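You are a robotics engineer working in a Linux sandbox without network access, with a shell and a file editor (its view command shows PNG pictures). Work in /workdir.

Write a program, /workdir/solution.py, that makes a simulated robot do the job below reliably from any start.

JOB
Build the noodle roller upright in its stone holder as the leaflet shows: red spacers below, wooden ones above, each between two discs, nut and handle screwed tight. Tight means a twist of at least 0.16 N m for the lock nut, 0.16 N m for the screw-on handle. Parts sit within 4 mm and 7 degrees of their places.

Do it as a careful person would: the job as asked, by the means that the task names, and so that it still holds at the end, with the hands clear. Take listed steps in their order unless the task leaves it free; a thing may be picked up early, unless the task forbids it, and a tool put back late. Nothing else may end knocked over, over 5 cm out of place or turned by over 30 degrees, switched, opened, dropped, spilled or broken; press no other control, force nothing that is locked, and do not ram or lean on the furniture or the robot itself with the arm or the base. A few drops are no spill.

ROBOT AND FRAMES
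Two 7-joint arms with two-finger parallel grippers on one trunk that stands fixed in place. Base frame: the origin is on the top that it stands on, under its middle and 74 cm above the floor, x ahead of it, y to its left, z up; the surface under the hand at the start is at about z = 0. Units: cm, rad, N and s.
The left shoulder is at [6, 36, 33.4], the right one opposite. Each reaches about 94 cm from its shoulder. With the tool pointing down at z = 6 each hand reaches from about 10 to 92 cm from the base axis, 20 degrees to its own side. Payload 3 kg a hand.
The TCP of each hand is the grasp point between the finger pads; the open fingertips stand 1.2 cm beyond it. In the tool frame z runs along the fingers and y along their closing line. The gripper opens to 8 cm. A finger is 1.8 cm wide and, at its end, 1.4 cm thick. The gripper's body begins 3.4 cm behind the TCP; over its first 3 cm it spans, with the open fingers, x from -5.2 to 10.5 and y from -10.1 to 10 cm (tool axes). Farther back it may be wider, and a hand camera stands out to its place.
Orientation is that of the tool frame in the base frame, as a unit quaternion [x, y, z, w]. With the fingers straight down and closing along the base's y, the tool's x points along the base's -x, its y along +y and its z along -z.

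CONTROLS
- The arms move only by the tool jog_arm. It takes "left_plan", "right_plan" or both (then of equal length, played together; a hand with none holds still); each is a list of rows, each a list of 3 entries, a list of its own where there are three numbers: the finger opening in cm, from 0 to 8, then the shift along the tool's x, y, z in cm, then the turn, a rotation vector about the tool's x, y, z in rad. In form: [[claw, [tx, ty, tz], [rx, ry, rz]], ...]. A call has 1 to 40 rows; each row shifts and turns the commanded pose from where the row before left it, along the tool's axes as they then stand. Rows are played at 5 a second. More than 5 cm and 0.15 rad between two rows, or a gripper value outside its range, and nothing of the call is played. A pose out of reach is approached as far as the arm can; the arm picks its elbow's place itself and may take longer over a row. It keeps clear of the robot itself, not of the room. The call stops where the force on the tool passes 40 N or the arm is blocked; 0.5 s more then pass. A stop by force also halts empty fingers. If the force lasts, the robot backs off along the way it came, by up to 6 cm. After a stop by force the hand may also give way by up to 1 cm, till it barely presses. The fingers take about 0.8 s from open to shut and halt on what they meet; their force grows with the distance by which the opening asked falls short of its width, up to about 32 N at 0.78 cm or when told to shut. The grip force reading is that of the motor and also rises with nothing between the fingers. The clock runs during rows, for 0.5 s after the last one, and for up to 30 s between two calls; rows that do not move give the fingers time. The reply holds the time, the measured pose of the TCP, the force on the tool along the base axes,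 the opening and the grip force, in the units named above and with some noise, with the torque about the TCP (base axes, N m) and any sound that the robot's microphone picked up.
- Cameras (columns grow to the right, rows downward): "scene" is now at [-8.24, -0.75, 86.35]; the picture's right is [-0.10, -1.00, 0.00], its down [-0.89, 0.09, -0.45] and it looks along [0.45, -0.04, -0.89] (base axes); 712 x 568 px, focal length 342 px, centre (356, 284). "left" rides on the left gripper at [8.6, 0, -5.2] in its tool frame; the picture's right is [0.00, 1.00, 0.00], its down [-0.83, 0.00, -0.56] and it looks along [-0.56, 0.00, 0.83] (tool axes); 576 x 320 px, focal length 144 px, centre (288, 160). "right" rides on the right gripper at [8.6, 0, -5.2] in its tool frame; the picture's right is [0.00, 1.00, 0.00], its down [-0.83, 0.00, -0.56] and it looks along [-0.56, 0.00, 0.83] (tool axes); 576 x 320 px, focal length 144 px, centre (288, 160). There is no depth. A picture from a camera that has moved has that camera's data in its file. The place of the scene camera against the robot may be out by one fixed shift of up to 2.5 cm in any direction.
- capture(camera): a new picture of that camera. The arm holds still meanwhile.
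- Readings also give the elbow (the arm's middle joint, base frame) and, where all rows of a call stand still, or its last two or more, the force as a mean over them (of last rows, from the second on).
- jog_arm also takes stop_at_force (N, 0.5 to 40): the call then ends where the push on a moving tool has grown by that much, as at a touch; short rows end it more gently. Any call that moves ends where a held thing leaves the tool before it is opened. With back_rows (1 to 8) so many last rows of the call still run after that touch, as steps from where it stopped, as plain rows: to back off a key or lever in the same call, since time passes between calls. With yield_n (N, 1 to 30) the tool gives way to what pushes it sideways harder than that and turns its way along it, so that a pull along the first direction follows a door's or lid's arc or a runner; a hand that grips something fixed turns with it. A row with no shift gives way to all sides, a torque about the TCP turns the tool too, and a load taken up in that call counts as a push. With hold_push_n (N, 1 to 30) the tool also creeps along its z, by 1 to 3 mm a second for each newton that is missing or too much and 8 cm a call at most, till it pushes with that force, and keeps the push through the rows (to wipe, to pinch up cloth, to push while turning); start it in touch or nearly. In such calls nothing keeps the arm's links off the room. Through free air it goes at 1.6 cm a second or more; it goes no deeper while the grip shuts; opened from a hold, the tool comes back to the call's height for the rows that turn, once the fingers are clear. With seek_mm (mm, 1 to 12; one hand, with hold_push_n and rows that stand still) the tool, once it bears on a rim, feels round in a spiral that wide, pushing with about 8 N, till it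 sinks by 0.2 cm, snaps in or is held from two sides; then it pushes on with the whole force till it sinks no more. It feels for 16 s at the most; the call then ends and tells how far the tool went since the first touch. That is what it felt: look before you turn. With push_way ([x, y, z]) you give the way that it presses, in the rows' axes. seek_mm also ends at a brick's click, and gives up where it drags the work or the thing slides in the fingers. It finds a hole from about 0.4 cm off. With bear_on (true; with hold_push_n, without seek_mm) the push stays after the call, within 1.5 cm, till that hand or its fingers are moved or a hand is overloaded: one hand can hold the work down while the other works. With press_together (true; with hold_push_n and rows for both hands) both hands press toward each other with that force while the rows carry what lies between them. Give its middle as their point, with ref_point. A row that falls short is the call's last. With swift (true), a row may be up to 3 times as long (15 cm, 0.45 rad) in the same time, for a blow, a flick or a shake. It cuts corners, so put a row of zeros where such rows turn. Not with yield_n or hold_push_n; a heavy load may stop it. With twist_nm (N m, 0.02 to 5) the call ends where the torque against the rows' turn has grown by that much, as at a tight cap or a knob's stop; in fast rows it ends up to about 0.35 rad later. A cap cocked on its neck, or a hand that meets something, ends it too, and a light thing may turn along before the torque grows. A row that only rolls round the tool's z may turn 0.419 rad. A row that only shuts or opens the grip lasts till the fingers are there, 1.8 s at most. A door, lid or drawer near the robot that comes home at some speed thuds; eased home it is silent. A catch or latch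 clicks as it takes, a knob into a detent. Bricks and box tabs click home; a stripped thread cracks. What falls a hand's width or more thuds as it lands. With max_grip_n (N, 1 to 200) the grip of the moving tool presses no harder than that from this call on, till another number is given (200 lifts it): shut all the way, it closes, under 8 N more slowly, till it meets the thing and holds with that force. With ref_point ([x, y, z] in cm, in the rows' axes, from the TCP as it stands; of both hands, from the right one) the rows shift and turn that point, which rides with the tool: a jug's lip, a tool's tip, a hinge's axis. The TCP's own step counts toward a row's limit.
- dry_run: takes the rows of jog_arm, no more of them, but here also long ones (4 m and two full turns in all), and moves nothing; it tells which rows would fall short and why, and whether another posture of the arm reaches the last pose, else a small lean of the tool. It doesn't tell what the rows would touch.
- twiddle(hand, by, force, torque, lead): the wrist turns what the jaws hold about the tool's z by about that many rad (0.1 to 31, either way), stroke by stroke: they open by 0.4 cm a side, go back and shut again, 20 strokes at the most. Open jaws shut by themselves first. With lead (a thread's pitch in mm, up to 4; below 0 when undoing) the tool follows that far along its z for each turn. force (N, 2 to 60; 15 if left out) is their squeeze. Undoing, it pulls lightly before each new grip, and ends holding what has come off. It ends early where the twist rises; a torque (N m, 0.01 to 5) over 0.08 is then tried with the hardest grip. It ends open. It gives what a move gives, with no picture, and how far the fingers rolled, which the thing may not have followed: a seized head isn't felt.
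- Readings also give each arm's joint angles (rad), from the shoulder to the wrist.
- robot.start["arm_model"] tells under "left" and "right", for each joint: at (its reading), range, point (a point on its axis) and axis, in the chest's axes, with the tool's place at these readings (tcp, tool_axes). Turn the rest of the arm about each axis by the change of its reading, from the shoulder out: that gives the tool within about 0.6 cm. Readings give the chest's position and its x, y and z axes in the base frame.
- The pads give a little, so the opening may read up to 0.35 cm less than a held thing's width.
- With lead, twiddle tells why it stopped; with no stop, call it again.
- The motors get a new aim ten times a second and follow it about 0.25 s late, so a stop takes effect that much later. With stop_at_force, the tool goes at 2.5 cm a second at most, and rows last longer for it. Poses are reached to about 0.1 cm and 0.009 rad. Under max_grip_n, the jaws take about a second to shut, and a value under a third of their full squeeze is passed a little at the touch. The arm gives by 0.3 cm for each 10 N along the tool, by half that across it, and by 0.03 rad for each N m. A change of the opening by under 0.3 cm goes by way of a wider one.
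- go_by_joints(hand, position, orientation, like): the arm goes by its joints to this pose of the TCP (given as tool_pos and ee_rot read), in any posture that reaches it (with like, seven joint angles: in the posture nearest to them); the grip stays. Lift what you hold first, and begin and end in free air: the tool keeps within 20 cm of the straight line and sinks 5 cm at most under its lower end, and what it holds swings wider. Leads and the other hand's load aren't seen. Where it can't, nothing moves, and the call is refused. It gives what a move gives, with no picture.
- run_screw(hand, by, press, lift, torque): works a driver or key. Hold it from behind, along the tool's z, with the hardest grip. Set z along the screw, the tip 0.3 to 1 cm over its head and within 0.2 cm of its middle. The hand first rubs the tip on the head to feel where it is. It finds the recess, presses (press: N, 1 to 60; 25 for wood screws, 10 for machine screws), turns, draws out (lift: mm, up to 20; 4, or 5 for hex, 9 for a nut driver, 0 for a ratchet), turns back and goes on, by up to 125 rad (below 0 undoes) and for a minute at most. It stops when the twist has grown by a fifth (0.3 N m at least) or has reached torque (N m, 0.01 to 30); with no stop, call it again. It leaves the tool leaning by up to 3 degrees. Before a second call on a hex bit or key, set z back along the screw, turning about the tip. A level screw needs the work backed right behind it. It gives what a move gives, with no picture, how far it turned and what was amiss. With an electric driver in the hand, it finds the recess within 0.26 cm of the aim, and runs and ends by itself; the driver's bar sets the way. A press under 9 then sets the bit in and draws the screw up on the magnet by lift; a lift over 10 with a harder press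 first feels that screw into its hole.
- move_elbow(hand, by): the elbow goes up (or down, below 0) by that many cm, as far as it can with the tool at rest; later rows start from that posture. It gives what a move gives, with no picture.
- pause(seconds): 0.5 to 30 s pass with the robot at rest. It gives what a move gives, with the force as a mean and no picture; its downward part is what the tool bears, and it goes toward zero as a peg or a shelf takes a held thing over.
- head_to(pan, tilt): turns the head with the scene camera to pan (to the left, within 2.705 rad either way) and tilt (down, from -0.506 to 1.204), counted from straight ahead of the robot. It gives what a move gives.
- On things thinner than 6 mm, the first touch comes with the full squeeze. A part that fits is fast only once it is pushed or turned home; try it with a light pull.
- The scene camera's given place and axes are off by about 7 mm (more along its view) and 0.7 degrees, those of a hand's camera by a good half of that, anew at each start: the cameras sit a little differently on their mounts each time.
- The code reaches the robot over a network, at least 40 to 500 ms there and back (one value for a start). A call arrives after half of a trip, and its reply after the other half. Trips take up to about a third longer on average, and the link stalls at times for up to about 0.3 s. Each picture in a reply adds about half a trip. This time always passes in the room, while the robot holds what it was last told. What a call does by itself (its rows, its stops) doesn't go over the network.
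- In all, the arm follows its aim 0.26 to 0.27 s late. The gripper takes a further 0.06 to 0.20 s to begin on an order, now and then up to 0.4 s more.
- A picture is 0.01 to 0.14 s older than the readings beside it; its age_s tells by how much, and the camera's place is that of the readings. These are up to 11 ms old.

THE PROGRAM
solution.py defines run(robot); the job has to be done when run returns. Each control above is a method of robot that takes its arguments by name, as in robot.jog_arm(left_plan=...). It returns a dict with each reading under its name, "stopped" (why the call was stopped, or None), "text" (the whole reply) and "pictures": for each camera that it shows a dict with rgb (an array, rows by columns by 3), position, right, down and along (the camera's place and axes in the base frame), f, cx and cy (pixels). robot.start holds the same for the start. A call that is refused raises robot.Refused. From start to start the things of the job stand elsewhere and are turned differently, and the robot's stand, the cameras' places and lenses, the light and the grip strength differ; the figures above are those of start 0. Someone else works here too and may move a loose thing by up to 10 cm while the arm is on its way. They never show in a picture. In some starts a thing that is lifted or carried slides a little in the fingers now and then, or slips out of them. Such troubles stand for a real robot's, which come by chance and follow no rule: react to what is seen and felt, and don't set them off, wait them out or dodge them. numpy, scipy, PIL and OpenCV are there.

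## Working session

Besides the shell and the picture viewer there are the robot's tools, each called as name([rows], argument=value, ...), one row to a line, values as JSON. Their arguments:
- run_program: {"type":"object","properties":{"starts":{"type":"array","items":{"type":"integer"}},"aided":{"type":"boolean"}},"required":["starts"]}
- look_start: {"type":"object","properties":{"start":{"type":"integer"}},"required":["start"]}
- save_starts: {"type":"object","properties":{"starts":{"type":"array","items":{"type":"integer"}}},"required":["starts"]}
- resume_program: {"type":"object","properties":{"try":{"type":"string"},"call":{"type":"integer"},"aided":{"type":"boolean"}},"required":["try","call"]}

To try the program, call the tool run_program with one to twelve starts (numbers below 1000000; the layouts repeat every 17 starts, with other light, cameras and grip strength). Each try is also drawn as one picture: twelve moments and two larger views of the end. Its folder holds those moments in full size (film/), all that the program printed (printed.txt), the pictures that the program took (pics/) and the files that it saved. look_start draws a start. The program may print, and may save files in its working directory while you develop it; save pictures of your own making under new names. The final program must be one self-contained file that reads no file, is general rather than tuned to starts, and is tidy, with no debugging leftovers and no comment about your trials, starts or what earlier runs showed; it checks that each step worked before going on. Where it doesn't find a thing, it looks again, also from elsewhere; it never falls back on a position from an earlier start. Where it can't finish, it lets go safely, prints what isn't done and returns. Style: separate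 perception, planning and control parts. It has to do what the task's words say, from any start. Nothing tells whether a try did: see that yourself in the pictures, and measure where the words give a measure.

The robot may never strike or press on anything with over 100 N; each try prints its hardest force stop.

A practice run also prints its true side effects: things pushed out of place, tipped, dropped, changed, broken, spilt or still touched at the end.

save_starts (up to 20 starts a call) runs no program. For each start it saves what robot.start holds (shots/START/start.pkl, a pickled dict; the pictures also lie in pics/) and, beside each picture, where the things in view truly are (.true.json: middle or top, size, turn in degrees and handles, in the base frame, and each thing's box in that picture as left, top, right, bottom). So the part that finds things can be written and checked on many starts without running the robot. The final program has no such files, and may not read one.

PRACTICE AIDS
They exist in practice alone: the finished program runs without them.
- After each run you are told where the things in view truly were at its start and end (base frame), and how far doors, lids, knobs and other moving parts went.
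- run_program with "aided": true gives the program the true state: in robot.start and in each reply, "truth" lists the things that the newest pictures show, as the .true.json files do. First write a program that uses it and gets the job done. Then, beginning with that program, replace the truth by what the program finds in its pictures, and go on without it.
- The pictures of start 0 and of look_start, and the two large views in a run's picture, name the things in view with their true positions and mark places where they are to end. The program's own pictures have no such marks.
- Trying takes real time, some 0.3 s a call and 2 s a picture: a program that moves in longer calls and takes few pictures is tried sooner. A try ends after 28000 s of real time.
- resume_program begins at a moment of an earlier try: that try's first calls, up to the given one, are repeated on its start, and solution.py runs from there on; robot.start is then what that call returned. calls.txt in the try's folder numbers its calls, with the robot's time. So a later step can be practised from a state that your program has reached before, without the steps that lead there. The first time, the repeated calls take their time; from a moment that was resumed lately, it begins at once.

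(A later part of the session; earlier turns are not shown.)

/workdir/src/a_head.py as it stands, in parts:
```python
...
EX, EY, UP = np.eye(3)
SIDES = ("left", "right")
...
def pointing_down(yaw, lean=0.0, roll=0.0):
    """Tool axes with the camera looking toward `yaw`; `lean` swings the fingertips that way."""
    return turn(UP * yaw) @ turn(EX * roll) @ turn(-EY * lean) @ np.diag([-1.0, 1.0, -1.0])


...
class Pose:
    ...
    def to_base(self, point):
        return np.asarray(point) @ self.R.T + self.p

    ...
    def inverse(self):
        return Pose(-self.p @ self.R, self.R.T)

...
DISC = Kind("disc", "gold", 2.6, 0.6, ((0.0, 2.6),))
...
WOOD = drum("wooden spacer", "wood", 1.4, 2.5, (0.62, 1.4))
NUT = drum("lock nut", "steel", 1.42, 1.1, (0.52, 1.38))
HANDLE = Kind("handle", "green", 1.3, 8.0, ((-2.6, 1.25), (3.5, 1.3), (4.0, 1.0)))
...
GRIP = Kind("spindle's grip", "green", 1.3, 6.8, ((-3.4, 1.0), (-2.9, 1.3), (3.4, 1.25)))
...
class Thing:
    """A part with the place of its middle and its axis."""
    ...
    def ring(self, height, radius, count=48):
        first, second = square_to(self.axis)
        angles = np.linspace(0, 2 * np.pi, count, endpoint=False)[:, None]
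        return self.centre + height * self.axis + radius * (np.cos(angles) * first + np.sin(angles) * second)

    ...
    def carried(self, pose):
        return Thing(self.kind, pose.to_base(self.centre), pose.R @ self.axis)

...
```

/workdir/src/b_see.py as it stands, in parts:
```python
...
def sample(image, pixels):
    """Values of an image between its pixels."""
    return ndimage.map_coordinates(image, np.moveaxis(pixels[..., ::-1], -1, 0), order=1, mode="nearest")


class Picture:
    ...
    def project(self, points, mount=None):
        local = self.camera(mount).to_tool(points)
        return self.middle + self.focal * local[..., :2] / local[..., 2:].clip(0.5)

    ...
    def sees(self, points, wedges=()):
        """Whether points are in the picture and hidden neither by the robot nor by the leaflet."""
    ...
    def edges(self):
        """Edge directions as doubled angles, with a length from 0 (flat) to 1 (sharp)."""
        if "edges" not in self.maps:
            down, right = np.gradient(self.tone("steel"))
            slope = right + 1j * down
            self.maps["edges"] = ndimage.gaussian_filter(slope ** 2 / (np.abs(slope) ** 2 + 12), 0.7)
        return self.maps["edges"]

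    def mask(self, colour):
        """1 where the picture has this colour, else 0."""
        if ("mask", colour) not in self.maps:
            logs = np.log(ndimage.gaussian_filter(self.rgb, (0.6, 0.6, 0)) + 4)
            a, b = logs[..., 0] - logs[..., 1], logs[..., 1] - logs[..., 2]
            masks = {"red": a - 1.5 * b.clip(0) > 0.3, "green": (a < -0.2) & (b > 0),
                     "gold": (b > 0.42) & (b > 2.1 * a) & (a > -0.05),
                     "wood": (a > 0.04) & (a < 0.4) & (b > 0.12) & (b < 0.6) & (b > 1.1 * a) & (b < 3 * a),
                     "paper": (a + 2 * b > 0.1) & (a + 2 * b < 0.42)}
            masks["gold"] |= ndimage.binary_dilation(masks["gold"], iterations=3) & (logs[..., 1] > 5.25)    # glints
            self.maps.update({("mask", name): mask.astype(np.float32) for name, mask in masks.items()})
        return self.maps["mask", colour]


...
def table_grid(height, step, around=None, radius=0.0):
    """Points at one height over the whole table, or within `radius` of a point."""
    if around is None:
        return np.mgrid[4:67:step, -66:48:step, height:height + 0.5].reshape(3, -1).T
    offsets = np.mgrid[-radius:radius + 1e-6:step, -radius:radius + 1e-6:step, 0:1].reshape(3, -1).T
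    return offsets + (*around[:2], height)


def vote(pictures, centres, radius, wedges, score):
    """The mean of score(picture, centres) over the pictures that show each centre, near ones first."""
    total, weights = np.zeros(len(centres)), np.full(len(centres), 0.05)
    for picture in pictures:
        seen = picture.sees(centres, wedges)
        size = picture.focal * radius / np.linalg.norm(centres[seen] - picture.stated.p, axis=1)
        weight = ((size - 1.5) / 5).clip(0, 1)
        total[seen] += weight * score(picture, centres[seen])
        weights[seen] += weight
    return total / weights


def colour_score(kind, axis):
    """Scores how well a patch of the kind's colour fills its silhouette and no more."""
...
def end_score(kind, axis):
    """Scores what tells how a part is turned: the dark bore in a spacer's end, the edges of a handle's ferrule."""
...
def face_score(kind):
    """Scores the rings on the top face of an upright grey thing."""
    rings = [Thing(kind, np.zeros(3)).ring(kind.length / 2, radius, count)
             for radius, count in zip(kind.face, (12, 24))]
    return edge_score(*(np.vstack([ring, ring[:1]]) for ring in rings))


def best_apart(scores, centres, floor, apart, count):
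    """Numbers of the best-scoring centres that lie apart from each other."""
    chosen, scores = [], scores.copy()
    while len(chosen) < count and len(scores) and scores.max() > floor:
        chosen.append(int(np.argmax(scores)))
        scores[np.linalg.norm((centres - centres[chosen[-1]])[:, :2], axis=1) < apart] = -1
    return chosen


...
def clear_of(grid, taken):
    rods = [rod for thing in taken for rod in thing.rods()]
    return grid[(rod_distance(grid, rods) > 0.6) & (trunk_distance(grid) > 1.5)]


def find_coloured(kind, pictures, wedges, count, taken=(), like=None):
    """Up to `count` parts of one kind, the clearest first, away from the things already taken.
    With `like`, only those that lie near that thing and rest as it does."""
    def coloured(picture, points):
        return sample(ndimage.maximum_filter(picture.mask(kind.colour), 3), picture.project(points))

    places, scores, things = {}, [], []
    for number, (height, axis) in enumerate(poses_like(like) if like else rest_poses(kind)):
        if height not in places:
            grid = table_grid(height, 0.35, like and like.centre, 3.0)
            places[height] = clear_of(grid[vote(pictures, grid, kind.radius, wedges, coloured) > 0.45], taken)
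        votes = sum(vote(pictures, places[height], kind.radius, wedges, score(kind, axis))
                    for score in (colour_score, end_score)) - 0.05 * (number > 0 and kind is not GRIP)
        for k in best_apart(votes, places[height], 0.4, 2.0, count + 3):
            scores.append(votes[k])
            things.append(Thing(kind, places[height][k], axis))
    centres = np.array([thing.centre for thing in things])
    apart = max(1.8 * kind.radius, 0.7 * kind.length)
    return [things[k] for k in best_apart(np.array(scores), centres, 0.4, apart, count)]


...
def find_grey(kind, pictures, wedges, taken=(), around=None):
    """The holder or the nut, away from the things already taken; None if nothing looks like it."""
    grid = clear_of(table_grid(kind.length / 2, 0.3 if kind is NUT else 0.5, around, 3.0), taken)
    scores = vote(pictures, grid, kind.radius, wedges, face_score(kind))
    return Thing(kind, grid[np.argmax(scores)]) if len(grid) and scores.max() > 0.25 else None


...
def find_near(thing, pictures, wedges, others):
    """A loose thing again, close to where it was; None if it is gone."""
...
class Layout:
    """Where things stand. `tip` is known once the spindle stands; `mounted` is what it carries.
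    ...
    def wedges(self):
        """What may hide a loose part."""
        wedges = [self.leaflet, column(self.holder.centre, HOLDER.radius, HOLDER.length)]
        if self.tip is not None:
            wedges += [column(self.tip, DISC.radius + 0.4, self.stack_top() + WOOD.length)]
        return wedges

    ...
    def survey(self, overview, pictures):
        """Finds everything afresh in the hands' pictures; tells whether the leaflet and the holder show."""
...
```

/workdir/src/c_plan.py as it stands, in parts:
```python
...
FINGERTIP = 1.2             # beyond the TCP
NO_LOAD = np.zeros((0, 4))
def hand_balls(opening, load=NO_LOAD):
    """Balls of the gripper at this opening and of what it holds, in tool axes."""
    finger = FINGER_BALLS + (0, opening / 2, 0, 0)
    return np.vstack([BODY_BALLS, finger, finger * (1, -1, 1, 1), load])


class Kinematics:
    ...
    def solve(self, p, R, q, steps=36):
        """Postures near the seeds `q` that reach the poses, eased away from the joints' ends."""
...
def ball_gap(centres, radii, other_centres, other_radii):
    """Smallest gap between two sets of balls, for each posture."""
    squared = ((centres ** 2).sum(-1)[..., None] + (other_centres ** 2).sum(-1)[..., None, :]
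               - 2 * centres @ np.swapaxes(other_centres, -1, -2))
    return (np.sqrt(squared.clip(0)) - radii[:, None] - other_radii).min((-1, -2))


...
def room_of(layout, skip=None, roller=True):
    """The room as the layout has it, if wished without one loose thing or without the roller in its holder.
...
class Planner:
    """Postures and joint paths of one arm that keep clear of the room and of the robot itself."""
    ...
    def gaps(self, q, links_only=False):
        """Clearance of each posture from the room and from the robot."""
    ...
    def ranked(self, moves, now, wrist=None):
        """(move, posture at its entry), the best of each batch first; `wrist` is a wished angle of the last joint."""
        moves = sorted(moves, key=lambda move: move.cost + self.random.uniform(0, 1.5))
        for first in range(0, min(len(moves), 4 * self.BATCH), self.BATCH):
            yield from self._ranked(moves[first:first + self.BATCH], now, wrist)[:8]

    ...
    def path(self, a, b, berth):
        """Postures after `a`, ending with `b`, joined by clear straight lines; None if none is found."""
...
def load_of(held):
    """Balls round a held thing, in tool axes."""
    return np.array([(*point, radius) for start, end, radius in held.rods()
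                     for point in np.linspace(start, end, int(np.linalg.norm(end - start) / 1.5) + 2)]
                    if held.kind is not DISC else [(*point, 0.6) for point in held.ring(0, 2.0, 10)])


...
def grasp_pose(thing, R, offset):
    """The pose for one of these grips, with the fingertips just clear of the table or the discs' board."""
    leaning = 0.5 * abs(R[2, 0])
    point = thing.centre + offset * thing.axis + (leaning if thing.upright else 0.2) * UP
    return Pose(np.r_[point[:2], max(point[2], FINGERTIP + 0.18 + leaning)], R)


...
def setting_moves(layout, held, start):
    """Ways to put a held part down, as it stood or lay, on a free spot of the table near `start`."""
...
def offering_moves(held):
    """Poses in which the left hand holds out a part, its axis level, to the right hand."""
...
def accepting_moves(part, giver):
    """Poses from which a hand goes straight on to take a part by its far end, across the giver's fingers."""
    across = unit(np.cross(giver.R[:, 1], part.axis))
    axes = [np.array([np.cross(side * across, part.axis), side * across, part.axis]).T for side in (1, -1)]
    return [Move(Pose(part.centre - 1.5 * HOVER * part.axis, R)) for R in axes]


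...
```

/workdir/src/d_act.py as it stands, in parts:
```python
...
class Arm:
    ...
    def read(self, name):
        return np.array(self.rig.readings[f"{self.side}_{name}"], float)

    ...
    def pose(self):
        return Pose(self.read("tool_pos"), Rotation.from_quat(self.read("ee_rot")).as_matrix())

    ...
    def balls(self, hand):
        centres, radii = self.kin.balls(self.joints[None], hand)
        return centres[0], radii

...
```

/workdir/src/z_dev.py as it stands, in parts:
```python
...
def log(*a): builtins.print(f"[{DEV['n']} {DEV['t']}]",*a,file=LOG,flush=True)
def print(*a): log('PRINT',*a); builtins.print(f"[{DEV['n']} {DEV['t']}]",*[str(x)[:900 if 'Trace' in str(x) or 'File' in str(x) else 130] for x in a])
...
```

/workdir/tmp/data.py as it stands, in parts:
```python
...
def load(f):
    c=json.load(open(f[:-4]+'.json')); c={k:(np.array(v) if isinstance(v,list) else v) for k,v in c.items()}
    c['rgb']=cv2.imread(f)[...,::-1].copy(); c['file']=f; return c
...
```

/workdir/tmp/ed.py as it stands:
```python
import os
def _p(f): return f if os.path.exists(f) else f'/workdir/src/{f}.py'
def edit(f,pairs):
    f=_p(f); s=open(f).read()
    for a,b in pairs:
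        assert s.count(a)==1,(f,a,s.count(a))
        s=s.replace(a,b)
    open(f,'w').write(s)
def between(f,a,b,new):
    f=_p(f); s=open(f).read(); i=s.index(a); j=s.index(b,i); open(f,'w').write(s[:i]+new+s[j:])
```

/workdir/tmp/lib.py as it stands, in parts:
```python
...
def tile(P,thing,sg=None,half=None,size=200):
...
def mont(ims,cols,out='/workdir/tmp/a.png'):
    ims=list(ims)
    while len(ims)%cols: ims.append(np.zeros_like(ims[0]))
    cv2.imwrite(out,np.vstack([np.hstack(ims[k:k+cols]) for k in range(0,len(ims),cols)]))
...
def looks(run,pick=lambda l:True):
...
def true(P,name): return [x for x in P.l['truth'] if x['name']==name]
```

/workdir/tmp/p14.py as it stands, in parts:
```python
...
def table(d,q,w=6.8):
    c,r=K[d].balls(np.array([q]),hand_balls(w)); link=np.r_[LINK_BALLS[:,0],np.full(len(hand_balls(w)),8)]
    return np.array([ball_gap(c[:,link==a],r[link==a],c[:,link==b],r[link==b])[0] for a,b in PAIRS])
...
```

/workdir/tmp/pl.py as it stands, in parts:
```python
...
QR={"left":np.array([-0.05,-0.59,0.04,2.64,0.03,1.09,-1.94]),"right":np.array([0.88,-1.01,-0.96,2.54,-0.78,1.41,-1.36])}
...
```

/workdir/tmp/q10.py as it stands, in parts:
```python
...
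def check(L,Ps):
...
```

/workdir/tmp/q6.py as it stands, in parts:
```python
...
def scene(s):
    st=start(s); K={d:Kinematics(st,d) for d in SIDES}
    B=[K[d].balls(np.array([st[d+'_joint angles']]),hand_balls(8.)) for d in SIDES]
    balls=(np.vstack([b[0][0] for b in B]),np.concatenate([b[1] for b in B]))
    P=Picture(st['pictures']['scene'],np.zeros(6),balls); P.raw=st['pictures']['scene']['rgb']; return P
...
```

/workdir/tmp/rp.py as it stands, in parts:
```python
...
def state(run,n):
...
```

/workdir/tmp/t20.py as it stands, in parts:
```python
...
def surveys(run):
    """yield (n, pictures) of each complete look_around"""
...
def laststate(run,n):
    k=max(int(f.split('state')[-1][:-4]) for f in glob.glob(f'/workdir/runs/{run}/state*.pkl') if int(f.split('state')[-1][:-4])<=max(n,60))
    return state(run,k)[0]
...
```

```bash
cd /workdir/tmp && cat > q11.py <<'E'
from q10 import *
for run,n in (('020_start4',518),('020_start6',117)):
    g=[g for g in surveys(run) if g[0]==n][0]; Ps=looks(run,lambda l:l['n'] in g)
    L=pickle.load(open(f'/workdir/runs/{run}/looks.pkl','rb'))
    seq=[]
    for l in L:
        for x in l['truth']:
            if x['name']=='lock nut' and (not seq or seq[-1][1]!=x['centre']): seq.append((l['n'],x['centre'],x['tilt']))
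    print(run,seq)
    c=np.array([s for s in seq if s[0]<=g[-1]][-1][1]); LL=laststate(run,n)
    for P in Ps: print(P.l['n'],P.sees(c,LL.wedges()),round(np.linalg.norm(c-P.stated.p)),P.project(c),face_score(NUT)(P,np.r_[c[:2],.55][None]))
E
python3 q11.py
```

```text
020_start4 [(7, [35.9, 24.3, 0.6], 0), (498, [36.3, -8.4, 31.1], 0), (505, [36.4, -8.4, 26.2], 0), (514, [36.5, -8.4, 26.2], 0)]
518 False 25 [529.71 312.32] [0.02]
520 False 29 [259.43 484.96] [0.04]
522 False 21 [-438.68  487.39] [0.03]
524 False 14 [3054.97 -529.09] [0.]
528 False 55 [324.42 289.71] [0.12]
530 False 25 [101.53 194.95] [0.03]
532 False 15 [373.68  77.82] [0.09]
534 False 30 [400.94 188.22] [0.02]
536 False 32 [210.94 349.14] [0.07]
538 False 48 [281.29 285.32] [0.07]
020_start6 [(7, [40.9, 26.1, 0.6], 0), (530, [36.3, -8.6, 31.2], 0), (537, [36.4, -8.5, 26.2], 0), (596, [36.5, -8.5, 25.3], 0), (721, [36.4, -8.6, 25.3], 0)]
117 True 32 [210.5  131.03] [0.38]
119 False 20 [316.47  -7.17] [0.26]
121 True 30 [366.   156.79] [0.06]
123 True 30 [271.48 210.43] [-0.02]
127 True 42 [294.43 139.33] [0.49]
129 True 64 [ 28.9  119.54] [0.06]
131 False 51 [ -5951.99 -13008.97] [-0.01]
133 False 61 [601.37 141.24] [0.05]
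135 True 67 [286.92 280.8 ] [0.24]
137 True 89 [265.75 244.87] [0.12]
```

```bash
cd /workdir/tmp && cat > q12.py <<'E'
from q10 import *
Ps=looks('020_start6',lambda l:l['n'] in (117,121,123,127,129,135))
mont([tile(P,Thing(NUT,np.array([40.9,26.1,.55])),half=30,size=240) for P in Ps],6)
E
python3 q12.py
```

```text
(no output)
```

View /workdir/tmp/a.png

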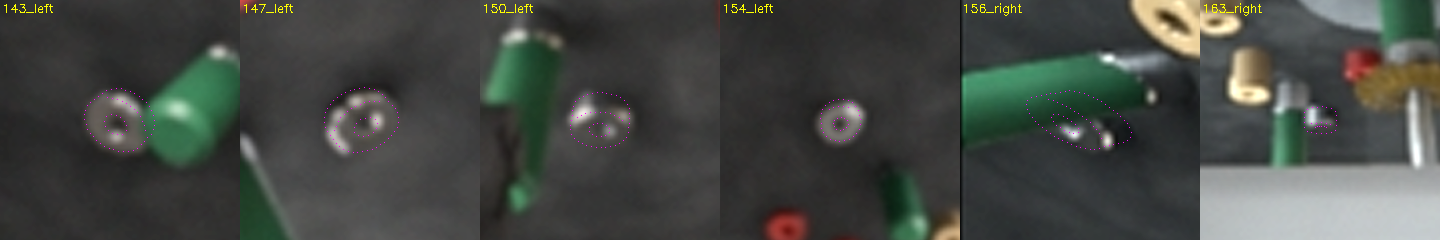

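```bash
cd /workdir/tmp && cat > q13.py <<'E'
from q10 import *
def busy(kind,mode):
    t=Thing(kind,np.zeros(3)); inner=np.vstack([t.ring(.55,.55,6),t.ring(.55,1.2,12)]); outer=t.ring(0,2.6,12)
    def score(P,c):
        if mode==0: m=np.abs(P.edges()); return sample(m,P.project(c[:,None]+inner)).mean(1)-sample(m,P.project(c[:,None]+outer)).mean(1)
        if 'g' not in P.maps:
            d,r=np.gradient(np.log(ndimage.gaussian_filter(P.rgb.min(-1),.7)+10)); P.maps['g']=(np.hypot(d,r)/.12).clip(0,1)*(1-ndimage.maximum_filter(sum(P.mask(k) for k in('red','green','gold')),3).clip(0,1))
        m=P.maps['g']; return sample(m,P.project(c[:,None]+inner)).mean(1)-sample(m,P.project(c[:,None]+outer)).mean(1)
    return score
for run in sys.argv[1:]:
    s=int(run.split('start')[1]); S=scene(s)
    for n,g in enumerate(surveys(run)[:3]):
        Ps=looks(run,lambda l:l['n'] in g)
        L=Layout() if n==0 else laststate(run,g[0]); L.survey(S,Ps)
        c=[x['centre'] for P in Ps for x in true(P,'lock nut')]
        if not c: continue
        grid=clear_of(table_grid(.55,.3),[L.holder,*L.pegs,*[t for t in L.loose if t.kind is not NUT]]); d=np.linalg.norm((grid-c[-1])[:,:2],axis=1) if c[-1][2]<2 else np.full(len(grid),9.)
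        A=[vote(Ps,grid,NUT.radius,L.wedges(),f) for f in (face_score(NUT),busy(NUT,0),busy(NUT,1))]
        print(run,g[0],' | '.join(f'{a[d<.7].max() if (d<.7).any() else 0:.2f}/{a[d>2.5].max():.2f}' for a in A+[A[0]+A[1],A[0]+A[2]]),grid[d>2.5][(A[0]+A[2])[d>2.5].argmax()][:2],flush=True)
E
export OMP_NUM_THREADS=1; (python3 q13.py 020_start{1,2,3,4,5,6} > m1.txt 2>&1 & python3 q13.py 020_start{8,9,10,11,13,14} > m2.txt 2>&1; wait); cat m1.txt m2.txt
```

```text
020_start1 11 0.49/0.18 | 0.43/0.34 | 0.52/0.39 | 0.88/0.42 | 0.97/0.47 [ 60.1 -61.8]
020_start2 10 0.30/0.25 | 0.24/0.26 | 0.37/0.30 | 0.51/0.38 | 0.63/0.40 [64.9  7.2]
020_start2 135 0.42/0.24 | 0.27/0.28 | 0.36/0.33 | 0.67/0.40 | 0.77/0.42 [64.9  6.9]
020_start3 10 0.44/0.24 | 0.36/0.32 | 0.39/0.38 | 0.79/0.44 | 0.82/0.51 [ 57.7 -66. ]
020_start4 12 0.37/0.22 | 0.42/0.32 | 0.48/0.39 | 0.74/0.40 | 0.84/0.46 [20.8 -5.4]
020_start4 57 0.45/0.23 | 0.37/0.33 | 0.42/0.36 | 0.82/0.38 | 0.87/0.42 [13.  30.3]
020_start4 518 0.00/0.21 | 0.00/0.34 | 0.00/0.39 | 0.00/0.40 | 0.00/0.40 [ 8.2 25.5]
020_start5 12 0.34/0.24 | 0.32/0.31 | 0.48/0.35 | 0.65/0.49 | 0.79/0.48 [62.5 11.7]
020_start5 52 0.41/0.25 | 0.36/0.32 | 0.46/0.36 | 0.72/0.50 | 0.81/0.48 [62.5 11.7]
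020_start5 311 0.46/0.23 | 0.44/0.32 | 0.52/0.38 | 0.83/0.48 | 0.94/0.50 [66.4 47.7]
020_start6 11 0.26/0.21 | 0.33/0.30 | 0.51/0.35 | 0.57/0.41 | 0.76/0.41 [ 8.5 25.8]
020_start6 117 0.23/0.20 | 0.31/0.32 | 0.49/0.37 | 0.51/0.45 | 0.71/0.44 [ 8.5 25.8]
020_start6 478 0.32/0.20 | 0.32/0.35 | 0.46/0.38 | 0.61/0.41 | 0.76/0.52 [ 42.4 -42. ]
020_start8 10 0.48/0.23 | 0.35/0.31 | 0.38/0.33 | 0.79/0.41 | 0.84/0.40 [66.7 22.5]
020_start8 231 0.39/0.20 | 0.34/0.36 | 0.43/0.38 | 0.72/0.36 | 0.81/0.39 [66.7 22.5]
020_start8 277 0.45/0.18 | 0.36/0.34 | 0.43/0.37 | 0.78/0.35 | 0.86/0.38 [ 66.4 -66. ]
020_start9 12 0.44/0.25 | 0.36/0.36 | 0.46/0.39 | 0.75/0.54 | 0.86/0.57 [64.9 47.1]
020_start9 511 0.49/0.24 | 0.40/0.33 | 0.55/0.34 | 0.82/0.41 | 0.99/0.53 [59.8 17.1]
020_start9 695 0.00/0.24 | 0.00/0.31 | 0.00/0.32 | 0.00/0.44 | 0.00/0.43 [60.1 17.1]
020_start10 12 0.50/0.23 | 0.37/0.33 | 0.51/0.35 | 0.86/0.46 | 1.00/0.53 [ 57.4 -66. ]
020_start10 398 0.51/0.22 | 0.37/0.33 | 0.50/0.37 | 0.87/0.38 | 1.01/0.49 [ 65.8 -62.7]
020_start10 432 0.53/0.21 | 0.39/0.32 | 0.48/0.37 | 0.90/0.39 | 1.01/0.47 [ 58. -66.]
020_start11 11 0.43/0.20 | 0.36/0.31 | 0.47/0.33 | 0.78/0.42 | 0.88/0.43 [10.6  2.4]
020_start11 193 0.46/0.21 | 0.40/0.39 | 0.49/0.38 | 0.84/0.43 | 0.95/0.41 [62.5  9.9]
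020_start11 323 0.45/0.22 | 0.41/0.36 | 0.52/0.37 | 0.81/0.42 | 0.95/0.49 [ 38.5 -32.1]
020_start13 10 0.34/0.25 | 0.30/0.37 | 0.44/0.51 | 0.57/0.41 | 0.73/0.51 [ 61.  -60.3]
020_start13 298 0.43/0.32 | 0.34/0.36 | 0.39/0.39 | 0.76/0.48 | 0.82/0.68 [ 55.6 -60.9]
020_start13 326 0.50/0.32 | 0.41/0.36 | 0.41/0.43 | 0.91/0.51 | 0.90/0.66 [ 55.6 -60.6]
020_start14 11 0.56/0.22 | 0.38/0.34 | 0.43/0.37 | 0.93/0.35 | 0.99/0.39 [13.  29.7]
```

```bash
cd /workdir/tmp && python3 - <<'E'
exec(open('/workdir/tmp/ed.py').read())
edit('b_see',[('''    def mask(self, colour):
''','''    def glints(self):
        """How fast the brightness changes, from 0 to 1; 0 on coloured parts."""
        if "glints" not in self.maps:
            slope = np.hypot(*np.gradient(np.log(ndimage.gaussian_filter(self.rgb.min(-1), 0.7) + 10)))
            coloured = ndimage.maximum_filter(self.mask("red") + self.mask("green") + self.mask("gold"), 3) > 0
            self.maps["glints"] = (slope / 0.12).clip(0, 1) * ~coloured
        return self.maps["glints"]

    def mask(self, colour):
'''),
('''def best_apart(''','''def glint_score(picture, centres):
    """Scores glints on the nut's top and calm round it, for the nut may mirror the very grey of the table."""
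    nut = Thing(NUT, np.zeros(3))
    top, around = np.vstack([nut.ring(0.55, 0.55, 6), nut.ring(0.55, 1.2, 12)]), nut.ring(0.0, 2.6, 12)
    on, off = (sample(picture.glints(), picture.project(centres[:, None] + points)).mean(1) for points in (top, around))
    return on - off


def best_apart('''),
('''def vote(pictures, centres, radius, wedges, score):
    """The mean of score(picture, centres) over the pictures that show each centre, near ones first."""
    total, weights = np.zeros(len(centres)), np.full(len(centres), 0.05)
''','''def vote(pictures, centres, radius, wedges, *scores):
    """The mean over the pictures that show each centre, near ones first, of the summed score(picture, centres)."""
    total, weights = np.zeros(len(centres)), np.full(len(centres), 0.03 * len(pictures))
'''),
("weight * score(picture, centres[seen])","weight * sum(score(picture, centres[seen]) for score in scores)"),
('''        votes = sum(vote(pictures, places[height], kind.radius, wedges, score(kind, axis))
                    for score in (colour_score, end_score)) - 0.05 * (number > 0 and kind is not GRIP)
''','''        votes = vote(pictures, places[height], kind.radius, wedges, colour_score(kind, axis), end_score(kind, axis))
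        votes -= 0.05 * (number > 0 and kind is not GRIP)
'''),
('''    scores = vote(pictures, grid, kind.radius, wedges, face_score(kind))
    return Thing(kind, grid[np.argmax(scores)]) if len(grid) and scores.max() > 0.25 else None
''','''    scores, least = ([face_score(kind), glint_score], 0.45) if kind is NUT else ([face_score(kind)], 0.25)
    votes = vote(pictures, grid, kind.radius, wedges, *scores)
    return Thing(kind, grid[np.argmax(votes)]) if len(grid) and votes.max() > least else None
''')])
E
cat > q13.py <<'E'
from q10 import *
for run in sys.argv[1:]:
    s=int(run.split('start')[1]); S=scene(s)
    for n,g in enumerate(surveys(run)[:3]):
        Ps=looks(run,lambda l:l['n'] in g)
        L=Layout() if n==0 else laststate(run,g[0]); L.survey(S,Ps)
        c=[x['centre'] for P in Ps for x in true(P,'lock nut')]
        if not c: continue
        grid=clear_of(table_grid(.55,.3),[L.holder,*L.pegs,*[t for t in L.loose if t.kind is not NUT]]); d=np.linalg.norm((grid-c[-1])[:,:2],axis=1) if c[-1][2]<2 else np.full(len(grid),9.)
        a=vote(Ps,grid,NUT.radius,L.wedges(),face_score(NUT),glint_score)
        print(run,g[0],f'{a[d<.7].max() if (d<.7).any() else 0:.2f}/{a[d>2.5].max():.2f}',grid[d>2.5][a[d>2.5].argmax()][:2],*check(L,Ps),flush=True)
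    # close looks
    for l in open(f'/workdir/runs/{run}/log.txt'):
        m=re.match(r'\[(\d+) .*?\] NEAR lock nut',l)
        if m:
            P=looks(run,lambda k:k['n']==int(m[1]))[0]; c=np.r_[true(P,'lock nut')[0]['centre'][:2],.55]; grid=table_grid(.55,.3,c,6); d=np.linalg.norm(grid-c,axis=1)
            a=vote([P],grid,NUT.radius,[],face_score(NUT),glint_score); print('   near',f'{a[d<.7].max():.2f}/{a[d>2.5].max():.2f}',find_near(Thing(NUT,c+(.5,.4,0)),[P],[],[]).centre-c)
E
export OMP_NUM_THREADS=1; (python3 q13.py 020_start{1,2,3,4,5,6} > m1.txt 2>&1 & python3 q13.py 020_start{8,9,10,11,13,14} > m2.txt 2>&1; wait); cat m1.txt m2.txt
```

```text
020_start1 11 0.93/0.35 [24.7  8.7] worst 0.26 [] {}
   near 1.21/0.19 [ 0.01 -0.02  0.  ]
020_start2 10 0.60/0.37 [64.9  7.2] worst 0.13 [] {}
020_start2 135 0.74/0.38 [64.9  6.9] worst 0.13 [] {}
   near 1.17/0.30 [0.01 0.04 0.  ]
020_start3 10 0.79/0.39 [62.5 11.7] worst 0.24 [] {}
   near 1.21/0.14 [0.06 0.05 0.  ]
020_start4 12 0.80/0.43 [20.8 -5.4] worst 0.34 [] {}
020_start4 57 0.83/0.38 [13.  30.3] worst 0.31 [] {}
020_start4 518 0.00/0.35 [ 33.4 -18.6] worst 0.16 [] {'lock nut': 1}
   near 1.17/0.22 [0.04 0.15 0.  ]
020_start5 12 0.75/0.43 [62.5 11.7] worst 0.24 [] {}
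020_start5 52 0.76/0.43 [62.5 11.7] worst 0.23 [] {}
020_start5 311 0.87/0.42 [62.5 12. ] worst 0.20 [] {}
020_start6 11 0.72/0.37 [ 8.5 25.8] worst 0.35 [] {}
020_start6 117 0.67/0.38 [ 8.5 25.8] worst 0.32 [] {}
020_start6 478 0.73/0.49 [ 42.4 -42. ] worst 0.10 [] {}
   near 1.10/0.19 [ 0.1  -0.13  0.  ]
020_start8 10 0.78/0.36 [ 9.1 26.1] worst 0.14 [] {}
020_start8 231 0.73/0.33 [14.5 34.2] worst 0.14 [] {}
020_start8 277 0.80/0.33 [13.6 31.5] worst 0.11 [] {}
   near 1.19/0.21 [0.12 0.02 0.  ]
020_start9 12 0.81/0.40 [59.8 17.1] worst 0.23 [] {}
020_start9 511 0.92/0.48 [59.8 17.1] worst 0.19 [] {}
020_start9 695 0.00/0.37 [12.1 28.8] worst 0.05 [] {'lock nut': 1}
   near 1.15/0.26 [ 0.05 -0.06  0.  ]
   near 1.12/0.22 [ 0.07 -0.08  0.  ]
020_start10 12 0.95/0.43 [ 57.4 -66. ] worst 0.29 [] {}
020_start10 398 0.97/0.35 [ 58.9 -66. ] worst 0.23 [] {}
020_start10 432 0.97/0.35 [ 58. -66.] worst 0.24 [] {}
   near 1.11/0.18 [0.01 0.07 0.  ]
020_start11 11 0.85/0.40 [10.6  2.4] worst 0.16 [] {}
020_start11 193 0.91/0.37 [62.5  9.9] worst 0.15 [] {}
020_start11 323 0.91/0.46 [ 38.5 -32.1] worst 0.15 [] {}
020_start13 10 0.69/0.38 [ 61.  -60.3] worst 0.18 [] {}
020_start13 298 0.78/0.50 [ 55.6 -60.9] worst 0.15 [] {}
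020_start13 326 0.86/0.48 [ 55.6 -60.6] worst 0.12 [] {}
   near 1.06/0.18 [0.15 0.08 0.  ]
020_start14 11 0.95/0.34 [13.  29.7] worst 0.16 [] {}
   near 1.22/0.37 [-0.05  0.06  0.  ]
```

```bash
cd /workdir/tmp && sed -i 's/glint_score\], 0.45)/glint_score], 0.52)/' ../src/b_see.py && cat > q14.py <<'E'
from q10 import *
rng=np.random.default_rng(0); E={}
for run in sys.argv[1:]:
    ns={}
    for l in open(f'/workdir/runs/{run}/log.txt'):
        m=re.match(r'\[(\d+) .*?\] NEAR (.*?) (\[|moved)(.*)',l)
        if m: ns[int(m[1])]=(m[2],m[4])
    for P in looks(run,lambda k:k['n'] in ns):
        name,rest=ns[P.l['n']]; L=laststate(run,P.l['n'])
        if name in('spindle',) : continue
        c=min((x for x in P.l['truth'] if x['name']!='roller spindle'),key=lambda x:np.linalg.norm((x['centre']-P.l['pose'].p)[:2]))
        kind=KN[c['name']]; off=np.linalg.norm((c['centre']-P.l['pose'].p)[:2])
        t=Thing(kind,np.r_[np.array(c['centre'][:2])+rng.normal(0,.3,2),ZC[kind] if abs(c['centre'][2]-ZC[kind])<.15 else c['centre'][2]])
        f=find_near(t,[P],L.wedges(),[]); e=None if f is None else (f.centre-c['centre'])[:2]
        if f is None or np.linalg.norm(e)>.3 or name=='None': print(run,P.l['n'],name,c['name'],c['centre'],c['tilt'],'off',round(off,1),'err',e)
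        else: E.setdefault(kind.name,[]).append(e)
for k,v in E.items(): print(k,len(v),np.std(v,0),np.abs(v).max(0))
E
export OMP_NUM_THREADS=1; (python3 q14.py 020_start{1,2,3,4,5,6} > m1.txt 2>&1 & python3 q14.py 020_start{8,9,10,11,13,14} > m2.txt 2>&1; wait); cat m1.txt m2.txt
```

```text
020_start6 107 None long spacer [47.3, 2.0, 1.3] 0 off 8.2 err [-0.03  0.03]
disc 43 [0.08 0.05] [0.2  0.13]
red spacer 19 [0.06 0.05] [0.15 0.13]
wooden spacer 18 [0.06 0.05] [0.11 0.09]
lock nut 5 [0.05 0.09] [0.14 0.15]
handle 4 [0.03 0.02] [0.09 0.11]
disc 45 [0.07 0.09] [0.18 0.3 ]
red spacer 21 [0.04 0.06] [0.12 0.11]
wooden spacer 17 [0.05 0.05] [0.14 0.11]
lock nut 6 [0.07 0.06] [0.15 0.08]
handle 4 [0.05 0.09] [0.1  0.13]
```

```bash
cd /workdir/tmp && cat > q15.py <<'E'
from rp import *
L,K,Q=state('020_start9',511) if 0 else state('020_start6',[int(l[1:].split()[0]) for l in open('/workdir/runs/020_start6/log.txt') if 'STEP screwing the lock' in l][0])
L.loose=[t for t in L.loose if t.kind is HANDLE]; Q=dict(QR)
def best(d,moves,hand,Q,wo=8.,load=NO_LOAD):
    o=SIDES[d=='left']; c,r=K[o].balls(Q[o][None],hand_balls(wo,load)); P=Planner(K[d],room_of(L),hand,(c[0],r),rng); t=time.time()
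    for m,q in P.ranked(moves,Q[d]):
        p=P.path(Q[d],q,5.) or P.path(Q[d],q,2.5)
        if p: print(d,len(moves),'cost',round(m.cost,1),m.entry.p,'z',m.entry.R[:,2],'q',q,np.ravel(P.gaps(q[None])),len(p),round(time.time()-t,1)); return m,q
    print(d,len(moves),'NONE'); return None,None
for lean in (0,.3,-.48):
    R=pointing_down(1.,lean); nut=Thing(NUT,np.array([30,20,.55])); pose=grasp_pose(nut,R,0); held=nut.carried(pose.inverse()); print('held',held.centre,held.axis)
    Q=dict(QR); m,q=best('left',offering_moves(held),hand_balls(2.8,load_of(held)),Q); Q['left']=q
    part=held.carried(m.entry); print('part',part.centre,part.axis)
    m2,q2=best('right',accepting_moves(part,m.entry),hand_balls(4.8),Q,2.8,load_of(held))
    middle=(FINGERTIP+.18-.55)*UP; g=Pose(part.centre-m2.entry.R@middle,m2.entry.R)
    qq,ok=K['right'].solve(g.p[None],g.R[None],q2[None]); a=hand_balls(2.8); b=hand_balls(4.8)
    print('goal ok',ok,qq,'hand gap',ball_gap(m.entry.to_base(a[:,:3])[None],a[:,3],g.to_base(b[:,:3]),b[:,3]))
    Q['right']=qq[0]; Q['left']=QR['left']; h2=Thing(NUT,middle,-UP)
    t=time.time(); mv=setting_moves(L,h2,g.p); print(time.time()-t); best('right',mv,hand_balls(2.8,load_of(h2)),Q)
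L,K,Q=state('020_start11',171); Q=dict(QR)
for held in (Thing(DISC,np.array([1.5,0,.5]),-UP),Thing(WOOD,np.array([1.2,0,.2]),-UP),Thing(WOOD,np.array([0,0,.2]),EX),Thing(HANDLE,np.array([-2,0,.2]),EX),Thing(HANDLE,np.array([0,0,2.]),-UP)):
    mv=setting_moves(L,held,np.array([30,-10,30.])); print(held.kind.name,held.axis)
    for d in SIDES: m,q=best(d,mv,hand_balls(2*held.kind.radius,load_of(held)),Q); print('    ',held.carried(m.goal).centre,held.carried(m.goal).axis)
print([t.centre for t in L.loose])
E
python3 q15.py
```

```text
held [0.   0.   0.83] [ 0.  0. -1.]
left 6 cost 0.0 [46.    0.83 46.  ] z [ 0. -1.  0.] q [ 0.43 -0.27 -0.01  2.44  1.81  1.23  0.14] [7.69 9.99] 2 0.1
part [46.  0. 46.] [-0.  1.  0.]
right 2 cost 0.0 [ 46.  -10.5  46. ] z [-0.  1.  0.] q [ 1.64 -1.2  -1.13  2.6   0.8   0.43 -1.05] [11.25  8.33] 1 0.0
goal ok [ True] [[ 2.01 -1.21 -1.17  2.49  0.91  0.17 -1.17]] hand gap [1.89]
0.012232780456542969
right 357 cost 1.5 [24.    6.    8.38] z [ 0.  0. -1.] q [ 1.68  0.28 -0.46  2.53  0.33  0.38 -0.64] [4.7  8.47] 1 0.6
held [0.29 0.   0.93] [-0.3   0.   -0.96]
left 6 cost 0.0 [46.    0.98 46.  ] z [ 0.21 -0.96 -0.21] q [ 0.39 -0.39  0.15  2.46  1.8   0.85  0.27] [5.65 9.5 ] 3 0.1
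part [46.  0. 46.] [-0.  1.  0.]
right 2 cost 0.0 [ 46.  -10.5  46. ] z [-0.  1.  0.] q [ 1.68 -1.32 -1.17  2.63  0.56  0.36 -0.88] [11.25  8.25] 1 0.0
goal ok [ True] [[ 2.03 -1.29 -1.2   2.53  0.68  0.11 -1.  ]] hand gap [1.84]
0.013361454010009766
right 357 cost 1.5 [30.   12.    8.38] z [ 0.  0. -1.] q [ 0.29  0.57  0.77  2.22 -0.71  0.61 -1.03] [4.07 8.3 ] 1 0.6
held [-0.49  0.    0.94] [ 0.46  0.   -0.89]
left 6 cost 0.0 [38.    1.06 46.  ] z [-0.33 -0.89  0.33] q [ 0.64 -0.18 -0.27  2.52  1.79  1.75 -0.03] [ 7.63 10.46] 2 0.2
part [38.  0. 46.] [-0.  1.  0.]
right 2 cost 0.0 [ 38.  -10.5  46. ] z [-0.  1.  0.] q [ 0.88 -0.76 -0.55  2.75  1.49  0.99 -1.35] [11.84  7.85] 1 0.0
goal ok [ True] [[ 1.07 -0.56 -0.46  2.63  1.78  0.89 -1.49]] hand gap [1.85]
0.017219066619873047
right 357 cost 1.4 [30.   12.    8.38] z [ 0.  0. -1.] q [ 0.22  0.62  0.85  2.21 -0.8   0.65 -1.5 ] [4.45 9.39] 3 0.7
disc [-0. -0. -1.]
left 192 cost 1.0 [19.5  0.   7.8] z [ 0.  0. -1.] q [-0.16  0.46  1.16  2.68 -1.03  0.49 -1.21] [6.58 7.86] 1 0.8
     [21.   0.   0.3] [0. 0. 1.]
right 192 cost 1.0 [19.5  0.   7.8] z [ 0.  0. -1.] q [-0.26  0.6   1.24  2.66 -1.18  0.62 -1.12] [1.3  7.79] 4 0.6
     [21.   0.   0.3] [0. 0. 1.]
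wooden spacer [-0. -0. -1.]
left 211 cost 0.9 [36.6   1.96  8.45] z [ 0.  0. -1.] q [-0.65  1.28  1.39  2.41 -1.5   1.24  0.68] [6.44 8.42] 4 0.6
     [36.    3.    1.25] [0. 0. 1.]
right 211 cost 1.0 [16.96  5.4   8.45] z [ 0.  0. -1.] q [ 0.63  0.24  0.61  2.62 -0.4   0.35 -2.07] [5.14 6.55] 2 0.6
     [18.    6.    1.25] [0. 0. 1.]
wooden spacer [1. 0. 0.]
left 197 cost 1.0 [36.   3.   8.6] z [ 0.  0. -1.] q [ 0.09  0.29  0.66  2.55 -0.47  0.4  -3.02] [ 7.   10.09] 2 0.5
     [36.   3.   1.4] [ 0.5  -0.87  0.  ]
right 197 cost 1.4 [18.   6.   8.6] z [ 0.  0. -1.] q [ 0.27  0.36  0.91  2.56 -0.7   0.45 -2.4 ] [5.84 7.71] 2 0.5
     [18.   6.   1.4] [0.5  0.87 0.  ]
handle [1. 0. 0.]
left 177 cost 0.9 [35.    1.73  8.5 ] z [ 0.  0. -1.] q [ 0.06  0.32  0.72  2.54 -0.54  0.41  0.21] [6.18 9.74] 2 0.4
     [36.   0.   1.3] [-0.5   0.87  0.  ]
right 177 cost 1.0 [19.73  7.    8.5 ] z [ 0.  0. -1.] q [ 0.11  0.51  1.03  2.49 -0.9   0.56 -1.77] [6.73 8.95] 3 0.5
     [18.   6.   1.3] [0.87 0.5  0.  ]
handle [-0. -0. -1.]
left 295 cost 0.8 [39.  0. 13.] z [ 0.  0. -1.] q [-0.54  0.81  1.34  2.35 -1.08  0.92 -2.64] [5.17 8.77] 2 0.8
     [39.  0.  4.] [0. 0. 1.]
right 295 cost 0.9 [18.  6. 13.] z [ 0.  0. -1.] q [-0.04  0.27  1.26  2.59 -0.52  0.53 -1.48] [6.48 9.32] 3 0.8
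     [18.  6.  4.] [0. 0. 1.]
[array([ 29.21, -41.3 ,   2.2 ]), array([ 31.17, -33.33,   2.2 ]), array([ 33.13, -25.37,   2.2 ]), array([ 38.  , -39.25,   2.2 ]), array([ 36.05, -47.21,   2.2 ]), array([23.54, 13.58,  0.62]), array([ 14.86, -12.97,   0.62]), array([27.58,  6.1 ,  1.25]), array([ 44.  , -12.92,   1.25]), array([37.01, 13.86,  1.25]), array([35.14, 23.49,  4.  ]), array([30.98, 17.46,  0.55])]
```

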